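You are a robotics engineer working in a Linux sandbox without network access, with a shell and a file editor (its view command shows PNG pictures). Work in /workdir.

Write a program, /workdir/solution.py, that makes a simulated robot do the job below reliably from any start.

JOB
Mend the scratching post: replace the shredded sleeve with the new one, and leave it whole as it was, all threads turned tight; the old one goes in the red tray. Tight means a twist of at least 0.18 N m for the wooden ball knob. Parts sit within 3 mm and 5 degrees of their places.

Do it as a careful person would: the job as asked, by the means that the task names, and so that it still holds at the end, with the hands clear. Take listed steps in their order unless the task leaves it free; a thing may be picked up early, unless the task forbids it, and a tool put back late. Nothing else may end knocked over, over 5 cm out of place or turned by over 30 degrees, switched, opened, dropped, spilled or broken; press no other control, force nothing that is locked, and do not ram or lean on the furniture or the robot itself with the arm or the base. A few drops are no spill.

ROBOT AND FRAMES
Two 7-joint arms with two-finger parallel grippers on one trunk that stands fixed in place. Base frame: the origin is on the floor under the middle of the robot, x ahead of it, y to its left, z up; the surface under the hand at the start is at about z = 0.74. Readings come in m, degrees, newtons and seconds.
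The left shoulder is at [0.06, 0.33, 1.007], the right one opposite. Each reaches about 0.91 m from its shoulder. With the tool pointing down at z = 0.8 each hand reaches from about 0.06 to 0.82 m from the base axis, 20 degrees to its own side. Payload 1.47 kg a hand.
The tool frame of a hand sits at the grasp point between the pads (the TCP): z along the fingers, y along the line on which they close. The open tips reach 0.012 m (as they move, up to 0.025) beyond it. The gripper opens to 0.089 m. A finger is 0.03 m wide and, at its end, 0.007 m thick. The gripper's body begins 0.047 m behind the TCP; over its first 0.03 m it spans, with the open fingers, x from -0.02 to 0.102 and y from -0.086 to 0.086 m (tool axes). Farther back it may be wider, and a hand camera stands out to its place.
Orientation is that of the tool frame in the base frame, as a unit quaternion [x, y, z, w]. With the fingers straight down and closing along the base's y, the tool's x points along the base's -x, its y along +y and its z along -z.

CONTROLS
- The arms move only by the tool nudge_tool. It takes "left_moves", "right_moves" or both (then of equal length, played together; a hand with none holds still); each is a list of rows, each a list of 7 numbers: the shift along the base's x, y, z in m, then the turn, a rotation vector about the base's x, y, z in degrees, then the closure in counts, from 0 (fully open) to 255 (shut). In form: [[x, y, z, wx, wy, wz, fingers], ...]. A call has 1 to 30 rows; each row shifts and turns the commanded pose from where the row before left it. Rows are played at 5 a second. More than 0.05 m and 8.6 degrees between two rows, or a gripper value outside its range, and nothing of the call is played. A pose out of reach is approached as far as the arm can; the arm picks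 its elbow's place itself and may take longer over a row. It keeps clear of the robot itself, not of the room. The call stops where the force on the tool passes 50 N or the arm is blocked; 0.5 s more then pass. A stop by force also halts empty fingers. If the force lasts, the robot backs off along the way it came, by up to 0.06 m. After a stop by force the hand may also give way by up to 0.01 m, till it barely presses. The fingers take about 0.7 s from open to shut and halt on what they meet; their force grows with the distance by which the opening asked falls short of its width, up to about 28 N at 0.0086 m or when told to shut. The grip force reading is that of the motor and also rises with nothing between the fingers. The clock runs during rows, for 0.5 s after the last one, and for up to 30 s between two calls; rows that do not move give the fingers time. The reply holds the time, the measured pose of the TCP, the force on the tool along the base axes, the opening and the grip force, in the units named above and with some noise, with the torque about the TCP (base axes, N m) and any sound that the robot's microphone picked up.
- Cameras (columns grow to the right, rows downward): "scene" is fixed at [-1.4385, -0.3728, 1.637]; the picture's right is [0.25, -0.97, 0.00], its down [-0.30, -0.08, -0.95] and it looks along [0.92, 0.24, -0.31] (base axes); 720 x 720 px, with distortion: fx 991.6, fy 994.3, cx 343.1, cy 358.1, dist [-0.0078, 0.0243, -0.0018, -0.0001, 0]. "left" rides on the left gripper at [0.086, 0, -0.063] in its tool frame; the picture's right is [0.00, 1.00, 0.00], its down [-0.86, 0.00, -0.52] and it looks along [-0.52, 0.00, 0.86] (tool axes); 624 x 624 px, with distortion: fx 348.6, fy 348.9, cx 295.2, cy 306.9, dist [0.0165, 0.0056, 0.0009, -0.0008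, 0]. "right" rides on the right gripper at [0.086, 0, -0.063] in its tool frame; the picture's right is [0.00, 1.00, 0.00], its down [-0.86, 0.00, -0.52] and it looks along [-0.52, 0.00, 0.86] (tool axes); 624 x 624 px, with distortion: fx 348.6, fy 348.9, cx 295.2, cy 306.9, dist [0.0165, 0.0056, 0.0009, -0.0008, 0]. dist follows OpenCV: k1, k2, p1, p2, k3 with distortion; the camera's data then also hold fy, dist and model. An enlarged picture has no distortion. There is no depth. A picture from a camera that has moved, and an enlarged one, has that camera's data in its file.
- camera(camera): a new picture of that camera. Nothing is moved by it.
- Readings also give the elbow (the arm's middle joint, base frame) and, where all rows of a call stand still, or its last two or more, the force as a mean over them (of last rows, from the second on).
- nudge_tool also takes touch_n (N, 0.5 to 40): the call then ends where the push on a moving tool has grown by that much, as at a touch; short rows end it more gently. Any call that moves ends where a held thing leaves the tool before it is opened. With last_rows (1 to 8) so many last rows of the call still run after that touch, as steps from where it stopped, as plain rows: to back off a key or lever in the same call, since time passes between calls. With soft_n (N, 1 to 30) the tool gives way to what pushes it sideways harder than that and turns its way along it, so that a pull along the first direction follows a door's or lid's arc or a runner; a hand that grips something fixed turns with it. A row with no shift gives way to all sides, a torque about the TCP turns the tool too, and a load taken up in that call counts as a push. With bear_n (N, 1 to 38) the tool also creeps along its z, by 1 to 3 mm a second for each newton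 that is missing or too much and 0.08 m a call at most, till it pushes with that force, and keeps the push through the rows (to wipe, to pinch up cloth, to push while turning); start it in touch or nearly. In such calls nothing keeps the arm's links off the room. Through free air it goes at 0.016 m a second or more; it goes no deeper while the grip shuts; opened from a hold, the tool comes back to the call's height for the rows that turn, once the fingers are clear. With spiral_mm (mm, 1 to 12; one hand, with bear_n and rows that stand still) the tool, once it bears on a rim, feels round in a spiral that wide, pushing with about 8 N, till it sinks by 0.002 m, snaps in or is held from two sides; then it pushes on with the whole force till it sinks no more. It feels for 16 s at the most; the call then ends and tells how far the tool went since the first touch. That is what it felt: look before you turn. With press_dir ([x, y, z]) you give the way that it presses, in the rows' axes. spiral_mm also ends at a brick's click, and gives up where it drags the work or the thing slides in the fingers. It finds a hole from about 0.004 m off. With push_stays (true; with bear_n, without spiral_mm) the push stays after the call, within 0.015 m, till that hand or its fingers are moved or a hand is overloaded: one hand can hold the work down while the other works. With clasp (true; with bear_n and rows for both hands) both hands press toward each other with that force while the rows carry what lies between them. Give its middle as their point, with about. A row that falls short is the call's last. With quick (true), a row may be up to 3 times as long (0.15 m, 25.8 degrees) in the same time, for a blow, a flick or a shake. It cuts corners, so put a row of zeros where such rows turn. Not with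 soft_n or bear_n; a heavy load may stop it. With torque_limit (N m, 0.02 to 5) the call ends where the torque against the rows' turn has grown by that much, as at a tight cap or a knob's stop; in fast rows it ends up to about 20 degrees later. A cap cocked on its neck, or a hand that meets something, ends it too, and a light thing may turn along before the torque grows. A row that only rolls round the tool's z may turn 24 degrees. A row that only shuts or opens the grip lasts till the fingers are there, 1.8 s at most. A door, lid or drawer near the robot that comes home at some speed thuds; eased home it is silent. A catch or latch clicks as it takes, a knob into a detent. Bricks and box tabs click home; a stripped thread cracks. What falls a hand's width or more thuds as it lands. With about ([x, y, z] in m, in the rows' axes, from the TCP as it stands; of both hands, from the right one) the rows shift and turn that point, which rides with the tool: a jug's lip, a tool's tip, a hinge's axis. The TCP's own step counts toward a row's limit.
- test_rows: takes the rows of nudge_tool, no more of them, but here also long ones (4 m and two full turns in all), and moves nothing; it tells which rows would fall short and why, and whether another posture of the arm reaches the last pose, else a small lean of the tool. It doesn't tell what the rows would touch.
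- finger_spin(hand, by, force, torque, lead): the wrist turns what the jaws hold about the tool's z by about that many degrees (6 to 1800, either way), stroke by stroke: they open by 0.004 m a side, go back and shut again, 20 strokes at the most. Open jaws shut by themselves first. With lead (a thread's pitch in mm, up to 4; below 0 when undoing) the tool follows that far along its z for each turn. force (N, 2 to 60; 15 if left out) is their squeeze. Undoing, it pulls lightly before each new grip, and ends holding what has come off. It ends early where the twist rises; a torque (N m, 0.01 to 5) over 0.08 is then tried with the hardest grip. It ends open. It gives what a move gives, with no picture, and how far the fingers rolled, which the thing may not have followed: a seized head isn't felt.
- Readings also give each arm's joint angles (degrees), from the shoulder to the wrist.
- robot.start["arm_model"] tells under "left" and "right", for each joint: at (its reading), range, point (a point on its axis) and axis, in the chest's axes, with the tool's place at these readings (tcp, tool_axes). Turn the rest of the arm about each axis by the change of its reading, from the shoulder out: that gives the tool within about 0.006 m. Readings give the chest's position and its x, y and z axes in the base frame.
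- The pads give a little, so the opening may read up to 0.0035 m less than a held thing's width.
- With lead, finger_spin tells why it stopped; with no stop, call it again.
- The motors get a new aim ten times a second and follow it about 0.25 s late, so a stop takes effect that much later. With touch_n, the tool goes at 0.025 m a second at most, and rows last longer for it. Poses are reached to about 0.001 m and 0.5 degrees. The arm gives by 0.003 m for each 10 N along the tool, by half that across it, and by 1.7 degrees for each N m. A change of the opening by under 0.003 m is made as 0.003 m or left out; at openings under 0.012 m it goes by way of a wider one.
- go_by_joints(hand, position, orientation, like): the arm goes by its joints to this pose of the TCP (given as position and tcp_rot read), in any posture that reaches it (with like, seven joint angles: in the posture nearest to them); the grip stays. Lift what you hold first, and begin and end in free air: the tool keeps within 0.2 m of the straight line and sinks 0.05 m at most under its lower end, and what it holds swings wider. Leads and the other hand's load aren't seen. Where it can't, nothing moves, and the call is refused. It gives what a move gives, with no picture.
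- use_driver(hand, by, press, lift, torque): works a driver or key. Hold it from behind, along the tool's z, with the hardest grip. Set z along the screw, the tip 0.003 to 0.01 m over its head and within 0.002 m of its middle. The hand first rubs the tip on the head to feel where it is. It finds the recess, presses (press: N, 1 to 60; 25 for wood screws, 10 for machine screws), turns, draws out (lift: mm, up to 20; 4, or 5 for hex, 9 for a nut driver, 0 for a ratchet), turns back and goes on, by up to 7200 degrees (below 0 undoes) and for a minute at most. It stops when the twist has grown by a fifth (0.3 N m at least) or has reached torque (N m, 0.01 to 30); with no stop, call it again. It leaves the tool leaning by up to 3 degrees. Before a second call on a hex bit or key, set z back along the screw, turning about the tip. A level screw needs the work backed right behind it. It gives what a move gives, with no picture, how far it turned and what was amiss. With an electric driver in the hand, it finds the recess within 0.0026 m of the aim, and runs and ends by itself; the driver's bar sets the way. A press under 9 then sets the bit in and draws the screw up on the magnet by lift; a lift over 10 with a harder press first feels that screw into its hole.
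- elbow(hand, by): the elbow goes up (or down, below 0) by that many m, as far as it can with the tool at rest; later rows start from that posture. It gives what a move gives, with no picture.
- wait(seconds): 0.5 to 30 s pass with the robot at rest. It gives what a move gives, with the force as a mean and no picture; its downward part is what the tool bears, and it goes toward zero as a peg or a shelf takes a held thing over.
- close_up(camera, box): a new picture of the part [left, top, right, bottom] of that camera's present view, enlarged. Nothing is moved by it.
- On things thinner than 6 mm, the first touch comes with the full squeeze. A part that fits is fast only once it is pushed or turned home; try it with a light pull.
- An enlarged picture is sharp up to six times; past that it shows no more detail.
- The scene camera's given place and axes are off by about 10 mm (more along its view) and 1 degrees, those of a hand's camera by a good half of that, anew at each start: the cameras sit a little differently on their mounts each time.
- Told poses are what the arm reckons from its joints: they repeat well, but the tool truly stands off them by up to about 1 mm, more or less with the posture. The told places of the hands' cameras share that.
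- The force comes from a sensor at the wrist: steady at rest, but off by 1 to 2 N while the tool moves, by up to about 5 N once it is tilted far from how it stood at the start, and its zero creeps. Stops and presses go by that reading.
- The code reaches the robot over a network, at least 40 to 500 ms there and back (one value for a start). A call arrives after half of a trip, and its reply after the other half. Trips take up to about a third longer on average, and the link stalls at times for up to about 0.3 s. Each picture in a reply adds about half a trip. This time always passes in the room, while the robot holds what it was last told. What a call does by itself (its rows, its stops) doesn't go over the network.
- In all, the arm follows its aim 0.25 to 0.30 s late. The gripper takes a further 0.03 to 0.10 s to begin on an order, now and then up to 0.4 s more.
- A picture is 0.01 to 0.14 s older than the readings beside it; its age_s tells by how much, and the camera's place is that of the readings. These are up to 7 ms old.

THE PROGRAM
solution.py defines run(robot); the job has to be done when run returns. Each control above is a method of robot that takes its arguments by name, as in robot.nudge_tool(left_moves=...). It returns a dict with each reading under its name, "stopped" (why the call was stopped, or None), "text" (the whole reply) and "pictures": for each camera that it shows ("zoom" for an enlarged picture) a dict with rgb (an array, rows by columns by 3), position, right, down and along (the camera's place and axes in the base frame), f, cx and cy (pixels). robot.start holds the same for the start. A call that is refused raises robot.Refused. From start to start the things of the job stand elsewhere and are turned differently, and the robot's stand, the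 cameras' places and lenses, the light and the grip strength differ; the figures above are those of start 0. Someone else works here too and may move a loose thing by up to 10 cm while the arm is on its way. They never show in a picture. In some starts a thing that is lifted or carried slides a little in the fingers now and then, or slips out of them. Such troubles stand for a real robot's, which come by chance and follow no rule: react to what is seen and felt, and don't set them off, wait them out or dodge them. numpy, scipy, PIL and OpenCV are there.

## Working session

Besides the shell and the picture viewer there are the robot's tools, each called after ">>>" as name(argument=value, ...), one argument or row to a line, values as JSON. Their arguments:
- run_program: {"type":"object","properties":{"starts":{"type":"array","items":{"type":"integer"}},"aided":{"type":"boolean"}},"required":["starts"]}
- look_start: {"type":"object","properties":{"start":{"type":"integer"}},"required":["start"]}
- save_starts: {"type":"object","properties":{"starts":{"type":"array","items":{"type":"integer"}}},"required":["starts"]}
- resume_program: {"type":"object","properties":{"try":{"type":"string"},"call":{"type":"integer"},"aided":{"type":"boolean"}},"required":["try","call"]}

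Start 0 reads:
time: 0.0
left_position: [0.3306, 0.21, 1.1571]
left_tcp_rot: [0.001, 1.0, 0.0, 0.0]
left_contact_force: [0.2, 0.0, 0.0]
left_ft_torque: [0.01, 0.02, 0.0]
left_gripper_width: 0.0888
left_finger_force: 0.0
left_joint angles: [65.9, -37.2, -25.1, 113.9, -15.1, 100.3, -137.3]
left_elbow: [0.023, 0.4659, 1.2689]
right_position: [0.3818, -0.0874, 1.2045]
right_tcp_rot: [0.0, 1.0, 0.0, 0.0]
right_contact_force: [0.0, 0.0, -0.1]
right_ft_torque: [0.0, -0.01, 0.0]
right_gripper_width: 0.0888
right_finger_force: 0.0
right_joint angles: [35.5, -8.6, 1.3, 86.6, 0.2, 101.9, -143.1]
right_elbow: [0.0658, -0.3242, 1.3049]
chest position: [0.0, 0.0002, 1.0071]
chest axes: [[1.0, -0.0003, 0.0], [0.0003, 1.0, 0.0], [0.0, 0.0, 1.0]]
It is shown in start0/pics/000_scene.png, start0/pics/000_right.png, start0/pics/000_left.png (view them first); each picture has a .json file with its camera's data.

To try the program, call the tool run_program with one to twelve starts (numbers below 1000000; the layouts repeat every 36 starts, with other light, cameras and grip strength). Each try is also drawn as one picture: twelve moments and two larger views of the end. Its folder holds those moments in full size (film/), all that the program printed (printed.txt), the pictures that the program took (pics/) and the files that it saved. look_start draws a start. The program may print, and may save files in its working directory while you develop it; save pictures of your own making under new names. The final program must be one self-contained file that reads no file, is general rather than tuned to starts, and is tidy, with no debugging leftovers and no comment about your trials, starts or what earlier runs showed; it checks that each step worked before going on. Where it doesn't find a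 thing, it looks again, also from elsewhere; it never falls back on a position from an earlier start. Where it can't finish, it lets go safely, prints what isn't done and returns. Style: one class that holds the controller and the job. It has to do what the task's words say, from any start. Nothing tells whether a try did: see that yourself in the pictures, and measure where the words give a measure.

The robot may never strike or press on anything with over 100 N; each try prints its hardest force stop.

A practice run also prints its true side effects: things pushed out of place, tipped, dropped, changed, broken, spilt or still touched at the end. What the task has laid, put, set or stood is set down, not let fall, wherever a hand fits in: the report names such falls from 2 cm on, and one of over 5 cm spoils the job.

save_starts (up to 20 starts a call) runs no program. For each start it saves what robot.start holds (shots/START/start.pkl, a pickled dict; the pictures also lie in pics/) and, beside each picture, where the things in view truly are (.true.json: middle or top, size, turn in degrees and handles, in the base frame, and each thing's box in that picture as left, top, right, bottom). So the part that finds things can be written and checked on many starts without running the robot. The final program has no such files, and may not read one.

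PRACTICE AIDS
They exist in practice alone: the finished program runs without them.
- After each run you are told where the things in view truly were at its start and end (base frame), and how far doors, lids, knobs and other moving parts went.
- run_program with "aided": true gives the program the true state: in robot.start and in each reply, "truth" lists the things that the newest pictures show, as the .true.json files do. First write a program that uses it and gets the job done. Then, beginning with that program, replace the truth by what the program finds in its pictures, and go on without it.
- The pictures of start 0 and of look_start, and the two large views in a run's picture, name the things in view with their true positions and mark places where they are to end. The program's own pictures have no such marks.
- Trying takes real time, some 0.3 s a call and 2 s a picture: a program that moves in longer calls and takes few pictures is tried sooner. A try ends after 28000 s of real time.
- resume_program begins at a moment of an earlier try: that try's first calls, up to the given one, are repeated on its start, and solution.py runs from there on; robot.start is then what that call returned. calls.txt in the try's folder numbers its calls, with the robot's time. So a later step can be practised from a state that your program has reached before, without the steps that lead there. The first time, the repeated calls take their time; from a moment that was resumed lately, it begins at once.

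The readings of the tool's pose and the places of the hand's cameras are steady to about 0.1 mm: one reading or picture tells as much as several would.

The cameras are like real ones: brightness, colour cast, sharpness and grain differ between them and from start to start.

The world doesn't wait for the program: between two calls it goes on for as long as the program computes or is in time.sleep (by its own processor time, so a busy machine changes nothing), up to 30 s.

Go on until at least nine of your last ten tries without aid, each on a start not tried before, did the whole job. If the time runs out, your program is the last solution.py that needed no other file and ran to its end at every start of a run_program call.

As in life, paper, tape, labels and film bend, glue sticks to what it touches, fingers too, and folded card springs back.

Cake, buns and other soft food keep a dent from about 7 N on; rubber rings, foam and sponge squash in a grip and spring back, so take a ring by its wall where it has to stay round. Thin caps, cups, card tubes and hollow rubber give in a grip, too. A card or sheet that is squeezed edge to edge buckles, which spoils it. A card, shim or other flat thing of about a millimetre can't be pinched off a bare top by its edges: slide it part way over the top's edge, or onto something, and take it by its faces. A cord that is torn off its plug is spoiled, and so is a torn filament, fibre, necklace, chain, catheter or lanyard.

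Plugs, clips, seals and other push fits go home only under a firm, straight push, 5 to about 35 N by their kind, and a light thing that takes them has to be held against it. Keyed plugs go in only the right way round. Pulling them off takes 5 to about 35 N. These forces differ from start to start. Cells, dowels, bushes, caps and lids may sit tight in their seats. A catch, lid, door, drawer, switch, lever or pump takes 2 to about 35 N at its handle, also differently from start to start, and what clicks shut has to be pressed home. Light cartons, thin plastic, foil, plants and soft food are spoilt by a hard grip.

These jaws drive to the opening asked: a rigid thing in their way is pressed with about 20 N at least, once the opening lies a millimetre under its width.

```bash
cd /workdir; ls -laR . | head -50; cat start0/pics/*.json; nproc; python3 -c "import cv2, scipy, numpy; print(cv2.__version__, scipy.__version__, numpy.__version__)"
```

```text
.:
total 16
drwxr-xr-x  4 agent agent 4096 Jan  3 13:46 .
drwxr-xr-x 22 root  root  4096 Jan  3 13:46 ..
drwxr-xr-x  2 agent agent 4096 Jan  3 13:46 pics
drwxr-xr-x  3 agent agent 4096 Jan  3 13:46 start0

./pics:
total 8
drwxr-xr-x 2 agent agent 4096 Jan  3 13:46 .
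drwxr-xr-x 4 agent agent 4096 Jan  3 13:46 ..

./start0:
total 12
drwxr-xr-x 3 agent agent 4096 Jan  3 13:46 .
drwxr-xr-x 4 agent agent 4096 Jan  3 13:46 ..
drwxr-xr-x 2 agent agent 4096 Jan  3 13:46 pics

./start0/pics:
total 1748
drwxr-xr-x 2 agent agent   4096 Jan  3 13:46 .
drwxr-xr-x 3 agent agent   4096 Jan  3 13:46 ..
-rw-r--r-- 1 agent agent    275 Jan  1  1970 000_left.json
-rw-r--r-- 1 agent agent 546315 Jan  1  1970 000_left.png
-rw-r--r-- 1 agent agent    274 Jan  1  1970 000_right.json
-rw-r--r-- 1 agent agent 495867 Jan  1  1970 000_right.png
-rw-r--r-- 1 agent agent    279 Jan  1  1970 000_scene.json
-rw-r--r-- 1 agent agent 717356 Jan  1  1970 000_scene.png
{"position": [0.2455, 0.2103, 1.2199], "right": [0.0018, 1.0, -0.0002], "down": [0.8558, -0.0015, 0.5173], "along": [0.5173, -0.0012, -0.8558], "f": 348.6, "cx": 295.2, "cy": 306.9, "fy": 348.9, "dist": [0.0165, 0.0056, 0.0009, -0.0008, 0], "model": "radial", "age_s": 0.043}{"position": [0.2966, -0.0881, 1.2689], "right": [0.0017, 1.0, 0.0004], "down": [0.8552, -0.0017, 0.5183], "along": [0.5183, -0.0005, -0.8552], "f": 348.6, "cx": 295.2, "cy": 306.9, "fy": 348.9, "dist": [0.0165, 0.0056, 0.0009, -0.0008, 0], "model": "radial", "age_s": 0.02}{"position": [-1.4385, -0.3728, 1.637], "right": [0.2532, -0.9674, 0.0], "down": [-0.3008, -0.0787, -0.9504], "along": [0.9195, 0.2406, -0.3109], "f": 991.6, "cx": 343.1, "cy": 358.1, "fy": 994.3, "dist": [-0.0078, 0.0243, -0.0018, -0.0001, 0], "model": "radial", "age_s": 0.067}2
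4.12.0 1.16.1 2.3.5
```

View /workdir/start0/pics/000_scene.png

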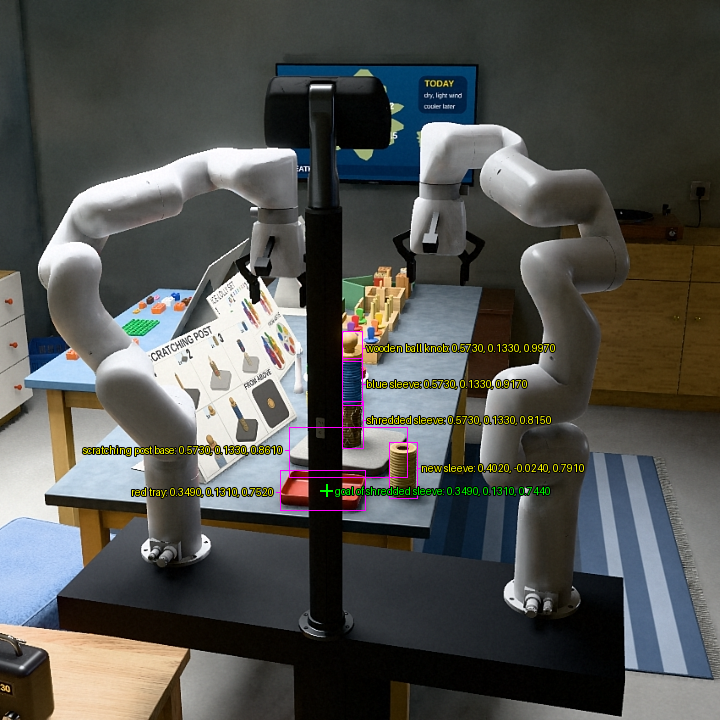

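View /workdir/start0/pics/000_right.png

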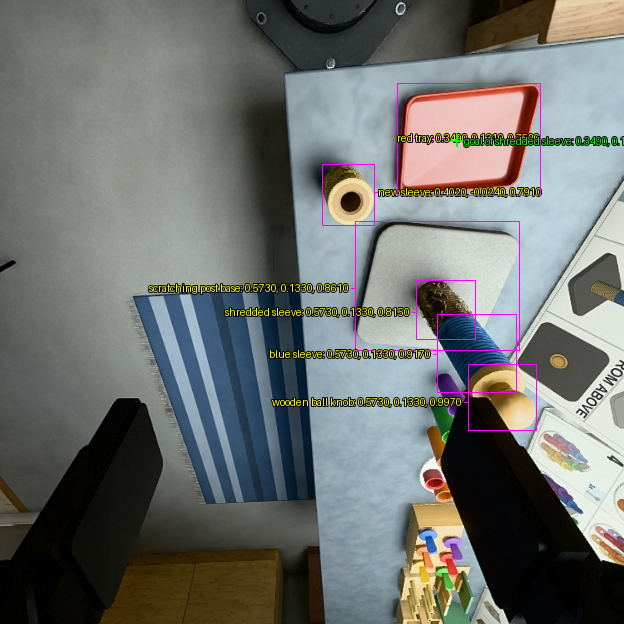

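View /workdir/start0/pics/000_left.png

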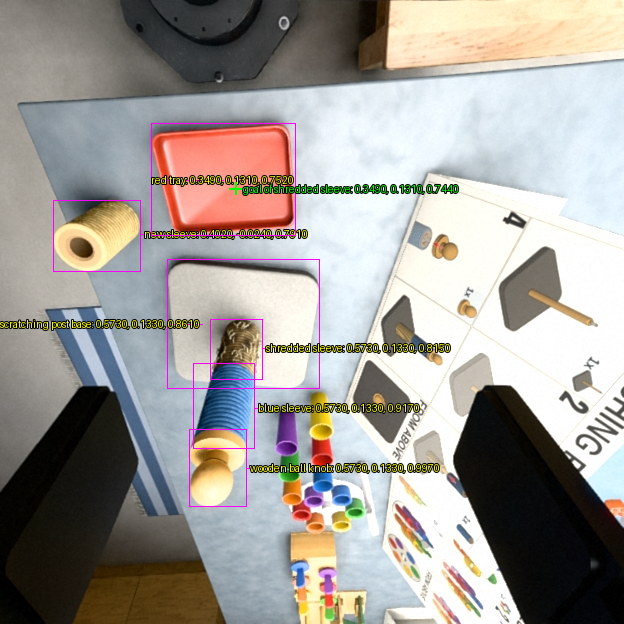

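>>> save_starts(
  starts=[0,1,2,3,4,5,6,7,8,9,10,11,12,13,14,15,16,17,18,19],
)

```text
shots/0: start.pkl, pics/000_scene.true.json, pics/000_right.true.json, pics/000_left.true.json
shots/1: start.pkl, pics/000_scene.true.json, pics/000_right.true.json, pics/000_left.true.json
shots/2: start.pkl, pics/000_scene.true.json, pics/000_right.true.json, pics/000_left.true.json
shots/3: start.pkl, pics/000_scene.true.json, pics/000_right.true.json, pics/000_left.true.json
shots/4: start.pkl, pics/000_scene.true.json, pics/000_right.true.json, pics/000_left.true.json
shots/5: start.pkl, pics/000_scene.true.json, pics/000_right.true.json, pics/000_left.true.json
shots/6: start.pkl, pics/000_scene.true.json, pics/000_right.true.json, pics/000_left.true.json
shots/7: start.pkl, pics/000_scene.true.json, pics/000_right.true.json, pics/000_left.true.json
shots/8: start.pkl, pics/000_scene.true.json, pics/000_right.true.json, pics/000_left.true.json
shots/9: start.pkl, pics/000_scene.true.json, pics/000_right.true.json, pics/000_left.true.json
shots/10: start.pkl, pics/000_scene.true.json, pics/000_right.true.json, pics/000_left.true.json
shots/11: start.pkl, pics/000_scene.true.json, pics/000_right.true.json, pics/000_left.true.json
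shots/12: start.pkl, pics/000_scene.true.json, pics/000_right.true.json, pics/000_left.true.json
shots/13: start.pkl, pics/000_scene.true.json, pics/000_right.true.json, pics/000_left.true.json
shots/14: start.pkl, pics/000_scene.true.json, pics/000_right.true.json, pics/000_left.true.json
shots/15: start.pkl, pics/000_scene.true.json, pics/000_right.true.json, pics/000_left.true.json
shots/16: start.pkl, pics/000_scene.true.json, pics/000_right.true.json, pics/000_left.true.json
shots/17: start.pkl, pics/000_scene.true.json, pics/000_right.true.json, pics/000_left.true.json
shots/18: start.pkl, pics/000_scene.true.json, pics/000_right.true.json, pics/000_left.true.json
shots/19: start.pkl, pics/000_scene.true.json, pics/000_right.true.json, pics/000_left.true.json
```

>>> save_starts(
  starts=[20,21,22,23,24,25,26,27,28,29,30,31,32,33,34,35],
)

```text
shots/20: start.pkl, pics/000_scene.true.json, pics/000_right.true.json, pics/000_left.true.json
shots/21: start.pkl, pics/000_scene.true.json, pics/000_right.true.json, pics/000_left.true.json
shots/22: start.pkl, pics/000_scene.true.json, pics/000_right.true.json, pics/000_left.true.json
shots/23: start.pkl, pics/000_scene.true.json, pics/000_right.true.json, pics/000_left.true.json
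shots/24: start.pkl, pics/000_scene.true.json, pics/000_right.true.json, pics/000_left.true.json
shots/25: start.pkl, pics/000_scene.true.json, pics/000_right.true.json, pics/000_left.true.json
shots/26: start.pkl, pics/000_scene.true.json, pics/000_right.true.json, pics/000_left.true.json
shots/27: start.pkl, pics/000_scene.true.json, pics/000_right.true.json, pics/000_left.true.json
shots/28: start.pkl, pics/000_scene.true.json, pics/000_right.true.json, pics/000_left.true.json
shots/29: start.pkl, pics/000_scene.true.json, pics/000_right.true.json, pics/000_left.true.json
shots/30: start.pkl, pics/000_scene.true.json, pics/000_right.true.json, pics/000_left.true.json
shots/31: start.pkl, pics/000_scene.true.json, pics/000_right.true.json, pics/000_left.true.json
shots/32: start.pkl, pics/000_scene.true.json, pics/000_right.true.json, pics/000_left.true.json
shots/33: start.pkl, pics/000_scene.true.json, pics/000_right.true.json, pics/000_left.true.json
shots/34: start.pkl, pics/000_scene.true.json, pics/000_right.true.json, pics/000_left.true.json
shots/35: start.pkl, pics/000_scene.true.json, pics/000_right.true.json, pics/000_left.true.json
```

```bash
cd /workdir; cat shots/0/pics/000_left.true.json; echo; python3 -c "
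import pickle
s=pickle.load(open('shots/0/start.pkl','rb'))
for k,v in s.items():
    if k=='pictures':
        for c,p in v.items(): print(c,{a:(b if a!='rgb' else b.shape) for a,b in p.items()})
    else: print(k,':',v)
"
```

```text
{"time_s": 0.0, "things": [{"name": "scratching post base", "centre": [0.573, 0.133, 0.861], "size": [0.22, 0.22, 0.242], "yaw": -6.0, "tilt": 0, "foot_top_z": [0.74, 0.982], "box": [167, 259, 319, 388]}, {"name": "new sleeve", "centre": [0.402, -0.024, 0.791], "size": [0.056, 0.056, 0.102], "yaw": -179.0, "tilt": 0, "foot_top_z": [0.74, 0.842], "box": [53, 200, 140, 271]}, {"name": "blue sleeve", "centre": [0.573, 0.133, 0.917], "size": [0.056, 0.056, 0.102], "yaw": -6.0, "tilt": 0, "foot_top_z": [0.866, 0.968], "box": [193, 363, 254, 448]}, {"name": "wooden ball knob", "centre": [0.573, 0.133, 0.997], "size": [0.056, 0.056, 0.059], "yaw": -6.0, "tilt": 0, "foot_top_z": [0.968, 1.027], "box": [189, 429, 246, 506]}, {"name": "shredded sleeve", "centre": [0.573, 0.133, 0.815], "size": [0.056, 0.056, 0.102], "yaw": -6.0, "tilt": 0, "foot_top_z": [0.764, 0.866], "box": [210, 319, 262, 379]}, {"name": "post scrap", "top": [0.349, 0.131, 0.744], "size": [0.114, 0.154], "yaw": 4.0}, {"name": "red tray", "centre": [0.349, 0.131, 0.752], "size": [0.12, 0.16, 0.025], "yaw": 4.0, "tilt": 0, "foot_top_z": [0.74, 0.765], "box": [151, 123, 295, 235]}]}
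stopped : None
text : time: 0.0
left_position: [0.3306, 0.21, 1.1571]
left_tcp_rot: [0.001, 1.0, 0.0, 0.0]
left_contact_force: [0.2, 0.0, 0.0]
left_ft_torque: [0.01, 0.02, 0.0]
left_gripper_width: 0.0888
left_finger_force: 0.0
left_joint angles: [65.9, -37.2, -25.1, 113.9, -15.1, 100.3, -137.3]
left_elbow: [0.023, 0.4659, 1.2689]
right_position: [0.3818, -0.0874, 1.2045]
right_tcp_rot: [0.0, 1.0, 0.0, 0.0]
right_contact_force: [0.0, 0.0, -0.1]
right_ft_torque: [0.0, -0.01, 0.0]
right_gripper_width: 0.0888
right_finger_force: 0.0
right_joint angles: [35.5, -8.6, 1.3, 86.6, 0.2, 101.9, -143.1]
right_elbow: [0.0658, -0.3242, 1.3049]
chest position: [0.0, 0.0002, 1.0071]
chest axes: [[1.0, -0.0003, 0.0], [0.0003, 1.0, 0.0], [0.0, 0.0, 1.0]]
time : 0.0
left_position : [0.3306, 0.21, 1.1571]
left_tcp_rot : [0.001, 1.0, 0.0, 0.0]
left_contact_force : [0.2, 0.0, 0.0]
left_ft_torque : [0.01, 0.02, 0.0]
left_gripper_width : 0.0888
left_finger_force : 0.0
left_joint angles : [65.9, -37.2, -25.1, 113.9, -15.1, 100.3, -137.3]
left_elbow : [0.023, 0.4659, 1.2689]
right_position : [0.3818, -0.0874, 1.2045]
right_tcp_rot : [0.0, 1.0, 0.0, 0.0]
right_contact_force : [0.0, 0.0, -0.1]
right_ft_torque : [0.0, -0.01, 0.0]
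right_gripper_width : 0.0888
right_finger_force : 0.0
right_joint angles : [35.5, -8.6, 1.3, 86.6, 0.2, 101.9, -143.1]
right_elbow : [0.0658, -0.3242, 1.3049]
chest position : [0.0, 0.0002, 1.0071]
chest axes : [[1.0, -0.0003, 0.0], [0.0003, 1.0, 0.0], [0.0, 0.0, 1.0]]
scene {'position': array([-1.4385, -0.3728,  1.637 ]), 'right': array([ 0.2532, -0.9674,  0.    ]), 'down': array([-0.3008, -0.0787, -0.9504]), 'along': array([ 0.9195,  0.2406, -0.3109]), 'f': 991.6, 'cx': 343.1, 'cy': 358.1, 'fy': 994.3, 'dist': array([-0.0078,  0.0243, -0.0018, -0.0001,  0.    ]), 'model': 'radial', 'age_s': 0.067, 'rgb': (720, 720, 3)}
right {'position': array([ 0.2966, -0.0881,  1.2689]), 'right': array([1.7e-03, 1.0e+00, 4.0e-04]), 'down': array([ 0.8552, -0.0017,  0.5183]), 'along': array([ 5.183e-01, -5.000e-04, -8.552e-01]), 'f': 348.6, 'cx': 295.2, 'cy': 306.9, 'fy': 348.9, 'dist': array([ 0.0165,  0.0056,  0.0009, -0.0008,  0.    ]), 'model': 'radial', 'age_s': 0.02, 'rgb': (624, 624, 3)}
left {'position': array([0.2455, 0.2103, 1.2199]), 'right': array([ 1.8e-03,  1.0e+00, -2.0e-04]), 'down': array([ 0.8558, -0.0015,  0.5173]), 'along': array([ 0.5173, -0.0012, -0.8558]), 'f': 348.6, 'cx': 295.2, 'cy': 306.9, 'fy': 348.9, 'dist': array([ 0.0165,  0.0056,  0.0009, -0.0008,  0.    ]), 'model': 'radial', 'age_s': 0.043, 'rgb': (624, 624, 3)}
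arm_model : {'left': {'at': [65.86, -37.24, -25.06, 113.93, -15.06, 100.27, -137.35], 'range': [[-175.0, 175.0], [-116.0, 118.0], [-175.0, 175.0], [-3.0, 181.0], [-175.0, 175.0], [-95.0, 178.0], [-175.0, 175.0]], 'point': [[0.06, 0.33, 0.0], [0.06, 0.33, 0.0], [-0.0125, 0.4918, 0.2333], [0.0233, 0.4663, 0.262], [0.2749, 0.2617, 0.3967], [0.2749, 0.2617, 0.3967], [0.3307, 0.2101, 0.2997]], 'axis': [[0.0, 0.0, -1.0], [0.9125, 0.409, 0.0], [0.2475, -0.5522, -0.7961], [0.6887, 0.6782, -0.2563], [-0.7233, 0.6672, -0.1781], [0.6781, 0.735, -0.0006], [0.0006, 0.0003, 1.0]], 'slides': [False, False, False, False, False, False, False], 'tcp': [0.3306, 0.2101, 0.1499], 'tool_axes': [[-1.0, 0.0008, 0.0006], [0.0008, 1.0, -0.0003], [-0.0006, -0.0003, -1.0]]}, 'right': {'at': [35.48, -8.61, 1.32, 86.65, 0.18, 101.93, -143.15], 'range': [[-175.0, 175.0], [-116.0, 118.0], [-175.0, 175.0], [-3.0, 181.0], [-175.0, 175.0], [-95.0, 178.0], [-175.0, 175.0]], 'point': [[0.06, -0.33, 0.0], [0.06, -0.33, 0.0], [0.0243, -0.3555, 0.2897], [0.0658, -0.3244, 0.2976], [0.321, -0.1329, 0.4444], [0.321, -0.1329, 0.4444], [0.3819, -0.0873, 0.3474]], 'axis': [[0.0, 0.0, 1.0], [-0.5804, 0.8143, 0.0], [-0.1219, -0.0869, 0.9887], [-0.5989, 0.8008, -0.0035], [0.783, 0.5865, 0.2073], [-0.5994, 0.8004, -0.0003], [0.0006, 0.0001, -1.0]], 'slides': [False, False, False, False, False, False, False], 'tcp': [0.382, -0.0873, 0.1976], 'tool_axes': [[-1.0, 0.0004, -0.0006], [0.0004, 1.0, 0.0001], [0.0006, 0.0001, -1.0]]}}
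```

```bash
cd /workdir; cat > tools.py <<'E'
import json, pickle, numpy as np
def truth(s):
    T={}
    for c in ('scene','left','right'):
        for t in json.load(open(f'/workdir/shots/{s}/pics/000_{c}.true.json'))['things']:
            T.setdefault(t['name'],dict(t,seen=[]))
            if 'box' in t: T[t['name']]['seen'].append(c[0])
    return T
def start(s): return pickle.load(open(f'/workdir/shots/{s}/start.pkl','rb'))
E
python3 -c "
from tools import *
for s in range(36):
    T=truth(s); S=start(s)
    print(s,'L',S['left_position'],'R',S['right_position'], S['chest position'])
    for n,t in T.items():
        if n!='post scrap': print('    ',n,t.get('centre'),t['size'],t['yaw'],t.get('tilt'),t.get('foot_top_z'),''.join(t['seen']))
" | head -150
```

```text
0 L [0.3306, 0.21, 1.1571] R [0.3818, -0.0874, 1.2045] [0.0, 0.0002, 1.0071]
     scratching post base [0.573, 0.133, 0.861] [0.22, 0.22, 0.242] -6.0 0 [0.74, 0.982] slr
     new sleeve [0.402, -0.024, 0.791] [0.056, 0.056, 0.102] -179.0 0 [0.74, 0.842] slr
     blue sleeve [0.573, 0.133, 0.917] [0.056, 0.056, 0.102] -6.0 0 [0.866, 0.968] slr
     wooden ball knob [0.573, 0.133, 0.997] [0.056, 0.056, 0.059] -6.0 0 [0.968, 1.027] slr
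     shredded sleeve [0.573, 0.133, 0.815] [0.056, 0.056, 0.102] -6.0 0 [0.764, 0.866] slr
     red tray [0.349, 0.131, 0.752] [0.12, 0.16, 0.025] 4.0 0 [0.74, 0.765] slr
1 L [0.3435, 0.1872, 1.2405] R [0.3784, -0.1019, 1.184] [-0.0, -0.0001, 1.0069]
     scratching post base [0.588, 0.066, 0.861] [0.22, 0.22, 0.242] 7.0 0 [0.74, 0.982] slr
     new sleeve [0.455, -0.133, 0.791] [0.056, 0.056, 0.102] -16.0 0 [0.74, 0.842] slr
     blue sleeve [0.588, 0.066, 0.917] [0.056, 0.056, 0.102] 7.0 0 [0.866, 0.968] slr
     wooden ball knob [0.588, 0.066, 0.997] [0.056, 0.056, 0.059] 7.0 0 [0.968, 1.027] slr
     shredded sleeve [0.588, 0.066, 0.815] [0.056, 0.056, 0.102] 7.0 0 [0.764, 0.866] slr
2 L [0.3537, 0.1672, 1.2392] R [0.3601, -0.1537, 1.1861] [-0.0002, 0.0001, 1.007]
     scratching post base [0.591, 0.078, 0.861] [0.22, 0.22, 0.242] -25.0 0 [0.74, 0.982] slr
     new sleeve [0.374, -0.095, 0.791] [0.056, 0.056, 0.102] -115.0 0 [0.74, 0.842] slr
     blue sleeve [0.591, 0.078, 0.917] [0.056, 0.056, 0.102] -25.0 0 [0.866, 0.968] slr
     wooden ball knob [0.591, 0.078, 0.997] [0.056, 0.056, 0.059] -25.0 0 [0.968, 1.027] slr
     shredded sleeve [0.591, 0.078, 0.815] [0.056, 0.056, 0.102] -25.0 0 [0.764, 0.866] slr
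3 L [0.3752, 0.1138, 1.2194] R [0.3511, -0.1733, 1.1926] [0.0002, 0.0, 1.007]
     scratching post base [0.626, -0.073, 0.861] [0.22, 0.22, 0.242] -31.0 0 [0.74, 0.982] slr
     new sleeve [0.364, 0.044, 0.791] [0.056, 0.056, 0.102] 5.0 0 [0.74, 0.842] slr
     blue sleeve [0.626, -0.073, 0.917] [0.056, 0.056, 0.102] -31.0 0 [0.866, 0.968] slr
     wooden ball knob [0.626, -0.073, 0.997] [0.056, 0.056, 0.059] -31.0 0 [0.968, 1.027] slr
     shredded sleeve [0.626, -0.073, 0.815] [0.056, 0.056, 0.102] -31.0 0 [0.764, 0.866] slr
4 L [0.3713, 0.1232, 1.1522] R [0.3521, -0.1707, 1.2361] [-0.0001, 0.0, 1.007]
     scratching post base [0.592, -0.082, 0.861] [0.22, 0.22, 0.242] -14.0 0 [0.74, 0.982] slr
     new sleeve [0.408, -0.136, 0.791] [0.056, 0.056, 0.102] 101.0 0 [0.74, 0.842] slr
     blue sleeve [0.592, -0.082, 0.917] [0.056, 0.056, 0.102] -14.0 0 [0.866, 0.968] slr
     wooden ball knob [0.592, -0.082, 0.997] [0.056, 0.056, 0.059] -14.0 0 [0.968, 1.027] slr
     shredded sleeve [0.592, -0.082, 0.815] [0.056, 0.056, 0.102] -14.0 0 [0.764, 0.866] slr
     red tray [0.38, 0.086, 0.752] [0.12, 0.16, 0.025] -16.0 0 [0.74, 0.765] slr
5 L [0.2982, 0.2543, 1.2451] R [0.3122, -0.0728, 1.2378] [-0.0, 0.0, 1.0069]
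     scratching post base [0.532, 0.132, 0.861] [0.22, 0.22, 0.242] -7.0 0 [0.74, 0.982] slr
     new sleeve [0.285, 0.049, 0.791] [0.056, 0.056, 0.102] -166.0 0 [0.74, 0.842] slr
     blue sleeve [0.532, 0.132, 0.917] [0.056, 0.056, 0.102] -7.0 0 [0.866, 0.968] slr
     wooden ball knob [0.532, 0.132, 0.997] [0.056, 0.056, 0.059] -7.0 0 [0.968, 1.027] slr
     shredded sleeve [0.532, 0.132, 0.815] [0.056, 0.056, 0.102] -7.0 0 [0.764, 0.866] slr
6 L [0.3395, 0.1958, 1.2144] R [0.367, -0.134, 1.2077] [0.0001, -0.0, 1.0072]
     scratching post base [0.593, 0.097, 0.861] [0.22, 0.22, 0.242] 17.0 0 [0.74, 0.982] slr
     new sleeve [0.411, -0.105, 0.791] [0.056, 0.056, 0.102] -74.0 0 [0.74, 0.842] slr
     blue sleeve [0.593, 0.097, 0.917] [0.056, 0.056, 0.102] 17.0 0 [0.866, 0.968] slr
     wooden ball knob [0.593, 0.097, 0.997] [0.056, 0.056, 0.059] 17.0 0 [0.968, 1.027] slr
     shredded sleeve [0.593, 0.097, 0.815] [0.056, 0.056, 0.102] 17.0 0 [0.764, 0.866] slr
7 L [0.382, 0.085, 1.1661] R [0.3296, -0.2117, 1.2343] [-0.0, 0.0001, 1.007]
     scratching post base [0.62, -0.148, 0.861] [0.22, 0.22, 0.242] -21.0 0 [0.74, 0.982] slr
     new sleeve [0.38, -0.21, 0.791] [0.056, 0.056, 0.102] -147.0 0 [0.74, 0.842] slr
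     blue sleeve [0.62, -0.148, 0.917] [0.056, 0.056, 0.102] -21.0 0 [0.866, 0.968] slr
     wooden ball knob [0.62, -0.148, 0.997] [0.056, 0.056, 0.059] -21.0 0 [0.968, 1.027] slr
     shredded sleeve [0.62, -0.148, 0.815] [0.056, 0.056, 0.102] -21.0 0 [0.764, 0.866] slr
     red tray [0.405, -0.013, 0.752] [0.12, 0.16, 0.025] -11.0 0 [0.74, 0.765] slr
8 L [0.3558, 0.1642, 1.2421] R [0.365, -0.1415, 1.1509] [-0.0001, -0.0001, 1.007]
     scratching post base [0.566, 0.093, 0.861] [0.22, 0.22, 0.242] 0.0 0 [0.74, 0.982] slr
     new sleeve [0.396, -0.088, 0.791] [0.056, 0.056, 0.102] -15.0 0 [0.74, 0.842] slr
     blue sleeve [0.566, 0.093, 0.917] [0.056, 0.056, 0.102] 0.0 0 [0.866, 0.968] slr
     wooden ball knob [0.566, 0.093, 0.997] [0.056, 0.056, 0.059] 0.0 0 [0.968, 1.027] slr
     shredded sleeve [0.566, 0.093, 0.815] [0.056, 0.056, 0.102] 0.0 0 [0.764, 0.866] slr
9 L [0.3403, 0.1942, 1.1713] R [0.3881, -0.0556, 1.2226] [0.0, -0.0, 1.007]
     scratching post base [0.654, 0.14, 0.861] [0.22, 0.22, 0.242] 17.0 0 [0.74, 0.982] slr
     new sleeve [0.387, -0.036, 0.791] [0.056, 0.056, 0.102] -2.0 0 [0.74, 0.842] slr
     blue sleeve [0.654, 0.14, 0.917] [0.056, 0.056, 0.102] 17.0 0 [0.866, 0.968] slr
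     wooden ball knob [0.654, 0.14, 0.997] [0.056, 0.056, 0.059] 17.0 0 [0.968, 1.027] slr
     shredded sleeve [0.654, 0.14, 0.815] [0.056, 0.056, 0.102] 17.0 0 [0.764, 0.866] slr
     red tray [0.392, 0.161, 0.752] [0.12, 0.16, 0.025] -158.0 0 [0.74, 0.765] slr
10 L [0.336, 0.2013, 1.1953] R [0.4579, -0.0669, 1.2017] [0.0, -0.0, 1.007]
     scratching post base [0.567, 0.088, 0.861] [0.22, 0.22, 0.242] -14.0 0 [0.74, 0.982] slr
     new sleeve [0.355, 0.048, 0.791] [0.056, 0.056, 0.102] -63.0 0 [0.74, 0.842] slr
     blue sleeve [0.567, 0.088, 0.917] [0.056, 0.056, 0.102] -14.0 0 [0.866, 0.968] slr
     wooden ball knob [0.567, 0.088, 0.997] [0.056, 0.056, 0.059] -14.0 0 [0.968, 1.027] slr
     shredded sleeve [0.567, 0.088, 0.815] [0.056, 0.056, 0.102] -14.0 0 [0.764, 0.866] slr
     red tray [0.331, 0.189, 0.752] [0.12, 0.16, 0.025] 1.0 0 [0.74, 0.765] slr
11 L [0.318, 0.2285, 1.1864] R [0.4586, -0.0661, 1.1665] [-0.0001, 0.0, 1.0069]
     scratching post base [0.6, 0.178, 0.861] [0.22, 0.22, 0.242] 1.0 0 [0.74, 0.982] slr
     new sleeve [0.391, 0.043, 0.791] [0.056, 0.056, 0.102] 33.0 0 [0.74, 0.842] slr
     blue sleeve [0.6, 0.178, 0.917] [0.056, 0.056, 0.102] 1.0 0 [0.866, 0.968] slr
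     wooden ball knob [0.6, 0.178, 0.997] [0.056, 0.056, 0.059] 1.0 0 [0.968, 1.027] slr
     shredded sleeve [0.6, 0.178, 0.815] [0.056, 0.056, 0.102] 1.0 0 [0.764, 0.866] slr
     red tray [0.379, 0.197, 0.752] [0.12, 0.16, 0.025] 14.0 0 [0.74, 0.765] slr
12 L [0.3066, 0.3467, 1.2081] R [0.318, 0.0415, 1.2109] [0.0, -0.0001, 1.0069]
     scratching post base [0.535, 0.262, 0.861] [0.22, 0.22, 0.242] 4.0 0 [0.74, 0.982] slr
     new sleeve [0.418, 0.068, 0.791] [0.056, 0.056, 0.102] 36.0 0 [0.74, 0.842] slr
     blue sleeve [0.535, 0.262, 0.917] [0.056, 0.056, 0.102] 4.0 0 [0.866, 0.968] slr
     wooden ball knob [0.535, 0.262, 0.997] [0.056, 0.056, 0.059] 4.0 0 [0.968, 1.027] slr
     shredded sleeve [0.535, 0.262, 0.815] [0.056, 0.056, 0.102] 4.0 0 [0.764, 0.866] slr
13 L [0.2932, 0.2598, 1.2232] R [0.3903, -0.0312, 1.1948] [-0.0001, 0.0, 1.0071]
     scratching post base [0.625, 0.16, 0.861] [0.22, 0.22, 0.242] 21.0 0 [0.74, 0.982] slr
     new sleeve [0.392, 0.037, 0.791] [0.056, 0.056, 0.102] -179.0 0 [0.74, 0.842] slr
     blue sleeve [0.625, 0.16, 0.917] [0.056, 0.056, 0.102] 21.0 0 [0.866, 0.968] slr
     wooden ball knob [0.625, 0.16, 0.997] [0.056, 0.056, 0.059] 21.0 0 [0.968, 1.027] slr
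     shredded sleeve [0.625, 0.16, 0.815] [0.056, 0.056, 0.102] 21.0 0 [0.764, 0.866] slr
14 L [0.3673, 0.1353, 1.2493] R [0.3633, -0.1468, 1.1977] [-0.0001, -0.0, 1.007]
     scratching post base [0.54, 0.013, 0.861] [0.22, 0.22, 0.242] 2.0 0 [0.74, 0.982] slr
     new sleeve [0.324, -0.057, 0.791] [0.056, 0.056, 0.102] -180.0 0 [0.74, 0.842] slr
     blue sleeve [0.54, 0.013, 0.917] [0.056, 0.056, 0.102] 2.0 0 [0.866, 0.968] slr
     wooden ball knob [0.54, 0.013, 0.997] [0.056, 0.056, 0.059] 2.0 0 [0.968, 1.027] slr
     shredded sleeve [0.54, 0.013, 0.815] [0.056, 0.056, 0.102] 2.0 0 [0.764, 0.866] slr
15 L [0.3447, 0.1848, 1.2554] R [0.3679, -0.1361, 1.2186] [-0.0, 0.0001, 1.0069]
     scratching post base [0.607, 0.045, 0.861] [0.22, 0.22, 0.242] 8.0 0 [0.74, 0.982] slr
     new sleeve [0.433, -0.097, 0.791] [0.056, 0.056, 0.102] 171.0 0 [0.74, 0.842] slr
     blue sleeve [0.607, 0.045, 0.917] [0.056, 0.056, 0.102] 8.0 0 [0.866, 0.968] slr
     wooden ball knob [0.607, 0.045, 0.997] [0.056, 0.056, 0.059] 8.0 0 [0.968, 1.027] slr
     shredded sleeve [0.607, 0.045, 0.815] [0.056, 0.056, 0.102] 8.0 0 [0.764, 0.866] slr
16 L [0.3725, 0.1222, 1.1611] R [0.3576, -0.159, 1.2215] [0.0001, 0.0, 1.0071]
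     scratching post base [0.542, -0.03, 0.861] [0.22, 0.22, 0.242] -12.0 0 [0.74, 0.982] slr
     new sleeve [0.331, -0.126, 0.791] [0.056, 0.056, 0.102] 33.0 0 [0.74, 0.842] slr
     blue sleeve [0.542, -0.03, 0.917] [0.056, 0.056, 0.102] -12.0 0 [0.866, 0.968] slr
     wooden ball knob [0.542, -0.03, 0.997] [0.056, 0.056, 0.059] -12.0 0 [0.968, 1.027] slr
     shredded sleeve [0.542, -0.03, 0.815] [0.056, 0.056, 0.102] -12.0 0 [0.764, 0.866] slr
     leaflet [0.488, 0.343, 0.873] [0.42, 0.193, 0.265] -15.0 0 [0.74, 1.005] slr
     red tray [0.286, 0.018, 0.752] [0.12, 0.16, 0.025] -1.0 0 [0.74, 0.765] slr
17 L [0.325, 0.2186, 1.2163] R [0.3742, -0.1145, 1.1732] [0.0001, 0.0001, 1.0071]
     scratching post base [0.556, 0.095, 0.861] [0.22, 0.22, 0.242] 2.0 0 [0.74, 0.982] slr
     new sleeve [0.36, -0.029, 0.791] [0.056, 0.056, 0.102] 171.0 0 [0.74, 0.842] slr
     blue sleeve [0.556, 0.095, 0.917] [0.056, 0.056, 0.102] 2.0 0 [0.866, 0.968] slr
     wooden ball knob [0.556, 0.095, 0.997] [0.056, 0.056, 0.059] 2.0 0 [0.968, 1.027] slr
     shredded sleeve [0.556, 0.095, 0.815] [0.056, 0.056, 0.102] 2.0 0 [0.764, 0.866] slr
18 L [0.3354, 0.2027, 1.2077] R [0.3871, -0.062, 1.2007] [-0.0001, -0.0, 1.0068]
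     scratching post base [0.582, 0.131, 0.861] [0.22, 0.22, 0.242] 5.0 0 [0.74, 0.982] slr
     new sleeve [0.538, -0.067, 0.791] [0.056, 0.056, 0.102] 68.0 0 [0.74, 0.842] slr
     blue sleeve [0.582, 0.131, 0.917] [0.056, 0.056, 0.102] 5.0 0 [0.866, 0.968] slr
     wooden ball knob [0.582, 0.131, 0.997] [0.056, 0.056, 0.059] 5.0 0 [0.968, 1.027] slr
     shredded sleeve [0.582, 0.131, 0.815] [0.056, 0.056, 0.102] 5.0 0 [0.764, 0.866] slr
19 L [0.3447, 0.1865, 1.2131] R [0.3888, -0.0463, 1.194] [-0.0, 0.0001, 1.007]
     scratching post base [0.63, 0.113, 0.861] [0.22, 0.22, 0.242] -4.0 0 [0.74, 0.982] slr
     new sleeve [0.373, 0.015, 0.791] [0.056, 0.056, 0.102] -86.0 0 [0.74, 0.842] slr
     blue sleeve [0.63, 0.113, 0.917] [0.056, 0.056, 0.102] -4.0 0 [0.866, 0.968] slr
     wooden ball knob [0.63, 0.113, 0.997] [0.056, 0.056, 0.059] -4.0 0 [0.968, 1.027] slr
     shredded sleeve [0.63, 0.113, 0.815] [0.056, 0.056, 0.102] -4.0 0 [0.764, 0.866] slr
20 L [0.3623, 0.148, 1.1842] R [0.3026, -0.1041, 1.2563] [0.0001, 0.0, 1.007]
     scratching post base [0.585, 0.016, 0.861] [0.22, 0.22, 0.242] -2.0 0 [0.74, 0.982] slr
     new sleeve [0.307, -0.115, 0.791] [0.056, 0.056, 0.102] 88.0 0 [0.74, 0.842] slr
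     blue sleeve [0.585, 0.016, 0.917] [0.056, 0.056, 0.102] -2.0 0 [0.866, 0.968] slr
     wooden ball knob [0.585, 0.016, 0.997] [0.056, 0.056, 0.059] -2.0 0 [0.968, 1.027] slr
     shredded sleeve [0.585, 0.016, 0.815] [0.056, 0.056, 0.102] -2.0 0 [0.764, 0.866] slr
21 L [0.3211, 0.2243, 1.1653] R [0.3156, -0.0551, 1.2324] [-0.0001, 0.0, 1.0068]
     scratching post base [0.557, 0.143, 0.861] [0.22, 0.22, 0.242] 7.0 0 [0.74, 0.982] slr
     new sleeve [0.315, -0.001, 0.791] [0.056, 0.056, 0.102] -167.0 0 [0.74, 0.842] slr
     blue sleeve [0.557, 0.143, 0.917] [0.056, 0.056, 0.102] 7.0 0 [0.866, 0.968] slr
     wooden ball knob [0.557, 0.143, 0.997] [0.056, 0.056, 0.059] 7.0 0 [0.968, 1.027] slr
     shredded sleeve [0.557, 0.143, 0.815] [0.056, 0.056, 0.102] 7.0 0 [0.764, 0.866] slr
     red tray [0.329, 0.15, 0.752] [0.12, 0.16, 0.025] 21.0 0 [0.74, 0.765] slr
22 L [0.4342, 0.3302, 1.0958] R [0.3271, -0.33, 1.2296] [-0.0, -0.0, 1.0069]
     scratching post base [0.528, 0.049, 0.861] [0.22, 0.22, 0.242] 16.0 0 [0.74, 0.982] slr
     new sleeve [0.325, -0.14, 0.791] [0.056, 0.056, 0.102] 20.0 0 [0.74, 0.842] sr
     blue sleeve [0.528, 0.049, 0.917] [0.056, 0.056, 0.102] 16.0 0 [0.866, 0.968] slr
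     wooden ball knob [0.528, 0.049, 0.997] [0.056, 0.056, 0.059] 16.0 0 [0.968, 1.027] sr
     shredded sleeve [0.528, 0.049, 0.815] [0.056, 0.056, 0.102] 16.0 0 [0.764, 0.866] slr
     leaflet [0.441, 0.31, 0.873] [0.42, 0.193, 0.265] 3.0 0 [0.74, 1.005] slr
23 L [0.3535, 0.1683, 1.1658] R [0.3657, -0.1409, 1.192] [0.0002, 0.0, 1.007]
     scratching post base [0.655, -0.021, 0.861] [0.22, 0.22, 0.242] 12.0 0 [0.74, 0.982] slrException ignored on flushing sys.stdout:
BrokenPipeError: [Errno 32] Broken pipe
```

```bash
cd /workdir; python3 -c "
from tools import *
for s in range(36):
    T=truth(s); S=start(s)
    print(s,'post',T['scratching post base']['centre'][:2],T['scratching post base']['yaw'],'new',T['new sleeve']['centre'][:2], {n:(t.get('centre',t.get('top')),t['size'],t['yaw']) for n,t in T.items() if n not in ('scratching post base','new sleeve','blue sleeve','wooden ball knob','shredded sleeve')}, T['shredded sleeve']['centre'][2], T['new sleeve']['size'])
"
python3 - <<'E'
import cv2, numpy as np, sys
sys.path.insert(0,'/workdir')
from tools import *
import os
os.makedirs('/workdir/v',exist_ok=True)
for k in range(6):
    rows=[]
    for s in range(6*k,6*k+6,2):
        r=[]
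        for q in (s,s+1):
            S=start(q)
            for c in ('right','left'):
                im=cv2.resize(S['pictures'][c]['rgb'][:,:,::-1].copy(),(480,480),interpolation=cv2.INTER_AREA)
                cv2.putText(im,f'{q} {c}',(5,20),0,0.7,(0,255,255),2)
                r.append(im)
        rows.append(np.hstack(r))
    cv2.imwrite(f'/workdir/v/m{k}.jpg',np.vstack(rows))
E
```

```text
0 post [0.573, 0.133] -6.0 new [0.402, -0.024] {'post scrap': ([0.349, 0.131, 0.744], [0.114, 0.154], 4.0), 'red tray': ([0.349, 0.131, 0.752], [0.12, 0.16, 0.025], 4.0)} 0.815 [0.056, 0.056, 0.102]
1 post [0.588, 0.066] 7.0 new [0.455, -0.133] {'post scrap': ([0.357, 0.149, 0.744], [0.114, 0.154], -13.0)} 0.815 [0.056, 0.056, 0.102]
2 post [0.591, 0.078] -25.0 new [0.374, -0.095] {'post scrap': ([0.357, 0.059, 0.744], [0.114, 0.154], 173.0)} 0.815 [0.056, 0.056, 0.102]
3 post [0.626, -0.073] -31.0 new [0.364, 0.044] {'post scrap': ([0.489, 0.136, 0.744], [0.114, 0.154], -50.0)} 0.815 [0.056, 0.056, 0.102]
4 post [0.592, -0.082] -14.0 new [0.408, -0.136] {'post scrap': ([0.38, 0.086, 0.744], [0.114, 0.154], -16.0), 'red tray': ([0.38, 0.086, 0.752], [0.12, 0.16, 0.025], -16.0)} 0.815 [0.056, 0.056, 0.102]
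5 post [0.532, 0.132] -7.0 new [0.285, 0.049] {'post scrap': ([0.314, 0.193, 0.744], [0.114, 0.154], 3.0)} 0.815 [0.056, 0.056, 0.102]
6 post [0.593, 0.097] 17.0 new [0.411, -0.105] {'post scrap': ([0.369, 0.03, 0.744], [0.114, 0.154], 2.0)} 0.815 [0.056, 0.056, 0.102]
7 post [0.62, -0.148] -21.0 new [0.38, -0.21] {'post scrap': ([0.405, -0.013, 0.744], [0.114, 0.154], -11.0), 'red tray': ([0.405, -0.013, 0.752], [0.12, 0.16, 0.025], -11.0)} 0.815 [0.056, 0.056, 0.102]
8 post [0.566, 0.093] 0.0 new [0.396, -0.088] {'post scrap': ([0.35, 0.088, 0.744], [0.114, 0.154], 8.0)} 0.815 [0.056, 0.056, 0.102]
9 post [0.654, 0.14] 17.0 new [0.387, -0.036] {'post scrap': ([0.392, 0.161, 0.744], [0.114, 0.154], -158.0), 'red tray': ([0.392, 0.161, 0.752], [0.12, 0.16, 0.025], -158.0)} 0.815 [0.056, 0.056, 0.102]
10 post [0.567, 0.088] -14.0 new [0.355, 0.048] {'post scrap': ([0.331, 0.189, 0.744], [0.114, 0.154], 1.0), 'red tray': ([0.331, 0.189, 0.752], [0.12, 0.16, 0.025], 1.0)} 0.815 [0.056, 0.056, 0.102]
11 post [0.6, 0.178] 1.0 new [0.391, 0.043] {'post scrap': ([0.379, 0.197, 0.744], [0.114, 0.154], 14.0), 'red tray': ([0.379, 0.197, 0.752], [0.12, 0.16, 0.025], 14.0)} 0.815 [0.056, 0.056, 0.102]
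12 post [0.535, 0.262] 4.0 new [0.418, 0.068] {'post scrap': ([0.307, 0.294, 0.744], [0.114, 0.154], 29.0)} 0.815 [0.056, 0.056, 0.102]
13 post [0.625, 0.16] 21.0 new [0.392, 0.037] {'post scrap': ([0.403, 0.178, 0.744], [0.114, 0.154], 18.0)} 0.815 [0.056, 0.056, 0.102]
14 post [0.54, 0.013] 2.0 new [0.324, -0.057] {'post scrap': ([0.325, 0.113, 0.744], [0.114, 0.154], -10.0)} 0.815 [0.056, 0.056, 0.102]
15 post [0.607, 0.045] 8.0 new [0.433, -0.097] {'post scrap': ([0.398, 0.055, 0.744], [0.114, 0.154], 16.0)} 0.815 [0.056, 0.056, 0.102]
16 post [0.542, -0.03] -12.0 new [0.331, -0.126] {'post scrap': ([0.286, 0.018, 0.744], [0.114, 0.154], -1.0), 'leaflet': ([0.488, 0.343, 0.873], [0.42, 0.193, 0.265], -15.0), 'red tray': ([0.286, 0.018, 0.752], [0.12, 0.16, 0.025], -1.0)} 0.815 [0.056, 0.056, 0.102]
17 post [0.556, 0.095] 2.0 new [0.36, -0.029] {'post scrap': ([0.342, 0.148, 0.744], [0.114, 0.154], 4.0)} 0.815 [0.056, 0.056, 0.102]
18 post [0.582, 0.131] 5.0 new [0.538, -0.067] {'post scrap': ([0.351, -0.005, 0.744], [0.114, 0.154], -13.0)} 0.815 [0.056, 0.056, 0.102]
19 post [0.63, 0.113] -4.0 new [0.373, 0.015] {'post scrap': ([0.388, 0.153, 0.744], [0.114, 0.154], 2.0)} 0.815 [0.056, 0.056, 0.102]
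20 post [0.585, 0.016] -2.0 new [0.307, -0.115] {'post scrap': ([0.371, 0.027, 0.744], [0.114, 0.154], 8.0)} 0.815 [0.056, 0.056, 0.102]
21 post [0.557, 0.143] 7.0 new [0.315, -0.001] {'post scrap': ([0.329, 0.15, 0.744], [0.114, 0.154], 21.0), 'red tray': ([0.329, 0.15, 0.752], [0.12, 0.16, 0.025], 21.0)} 0.815 [0.056, 0.056, 0.102]
22 post [0.528, 0.049] 16.0 new [0.325, -0.14] {'post scrap': ([0.295, 0.008, 0.744], [0.114, 0.154], 5.0), 'leaflet': ([0.441, 0.31, 0.873], [0.42, 0.193, 0.265], 3.0)} 0.815 [0.056, 0.056, 0.102]
23 post [0.655, -0.021] 12.0 new [0.385, -0.113] {'post scrap': ([0.406, 0.055, 0.744], [0.114, 0.154], -1.0), 'leaflet': ([0.554, 0.305, 0.873], [0.42, 0.193, 0.265], 3.0), 'red tray': ([0.406, 0.055, 0.752], [0.12, 0.16, 0.025], -1.0)} 0.815 [0.056, 0.056, 0.102]
24 post [0.606, 0.105] 0.0 new [0.38, -0.012] {'post scrap': ([0.385, 0.146, 0.744], [0.114, 0.154], 3.0), 'red tray': ([0.385, 0.146, 0.752], [0.12, 0.16, 0.025], 3.0), 'leaflet': ([0.578, 0.364, 0.873], [0.42, 0.193, 0.265], 0.0)} 0.815 [0.056, 0.056, 0.102]
25 post [0.595, -0.12] -10.0 new [0.353, -0.185] {'post scrap': ([0.372, -0.023, 0.744], [0.114, 0.154], -24.0)} 0.815 [0.056, 0.056, 0.102]
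26 post [0.562, 0.069] -15.0 new [0.521, -0.114] {'post scrap': ([0.36, 0.138, 0.744], [0.114, 0.154], 2.0), 'leaflet': ([0.598, 0.371, 0.873], [0.42, 0.193, 0.265], -19.0)} 0.815 [0.056, 0.056, 0.102]
27 post [0.563, -0.019] -10.0 new [0.379, -0.149] {'post scrap': ([0.334, 0.096, 0.744], [0.114, 0.154], -4.0)} 0.815 [0.056, 0.056, 0.102]
28 post [0.591, -0.155] -45.0 new [0.315, -0.218] {'post scrap': ([0.424, -0.004, 0.744], [0.114, 0.154], -26.0)} 0.815 [0.056, 0.056, 0.102]
29 post [0.583, 0.042] -20.0 new [0.363, -0.064] {'post scrap': ([0.349, 0.093, 0.744], [0.114, 0.154], -14.0)} 0.815 [0.056, 0.056, 0.102]
30 post [0.624, 0.015] -41.0 new [0.355, -0.033] {'post scrap': ([0.46, 0.167, 0.744], [0.114, 0.154], -38.0)} 0.815 [0.056, 0.056, 0.102]
31 post [0.664, -0.06] 8.0 new [0.366, -0.131] {'post scrap': ([0.428, 0.018, 0.744], [0.114, 0.154], -16.0)} 0.815 [0.056, 0.056, 0.102]
32 post [0.596, 0.008] -24.0 new [0.326, -0.001] {'post scrap': ([0.426, 0.149, 0.744], [0.114, 0.154], -39.0), 'red tray': ([0.426, 0.149, 0.752], [0.12, 0.16, 0.025], -39.0)} 0.815 [0.056, 0.056, 0.102]
33 post [0.627, -0.1] -23.0 new [0.389, -0.205] {'post scrap': ([0.419, -0.037, 0.744], [0.114, 0.154], -22.0), 'red tray': ([0.419, -0.037, 0.752], [0.12, 0.16, 0.025], -22.0)} 0.815 [0.056, 0.056, 0.102]
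34 post [0.597, -0.059] -29.0 new [0.38, -0.045] {'post scrap': ([0.468, 0.169, 0.744], [0.114, 0.154], -21.0)} 0.815 [0.056, 0.056, 0.102]
35 post [0.587, -0.11] -20.0 new [0.305, -0.157] {'post scrap': ([0.387, -0.021, 0.744], [0.114, 0.154], -19.0)} 0.815 [0.056, 0.056, 0.102]
```

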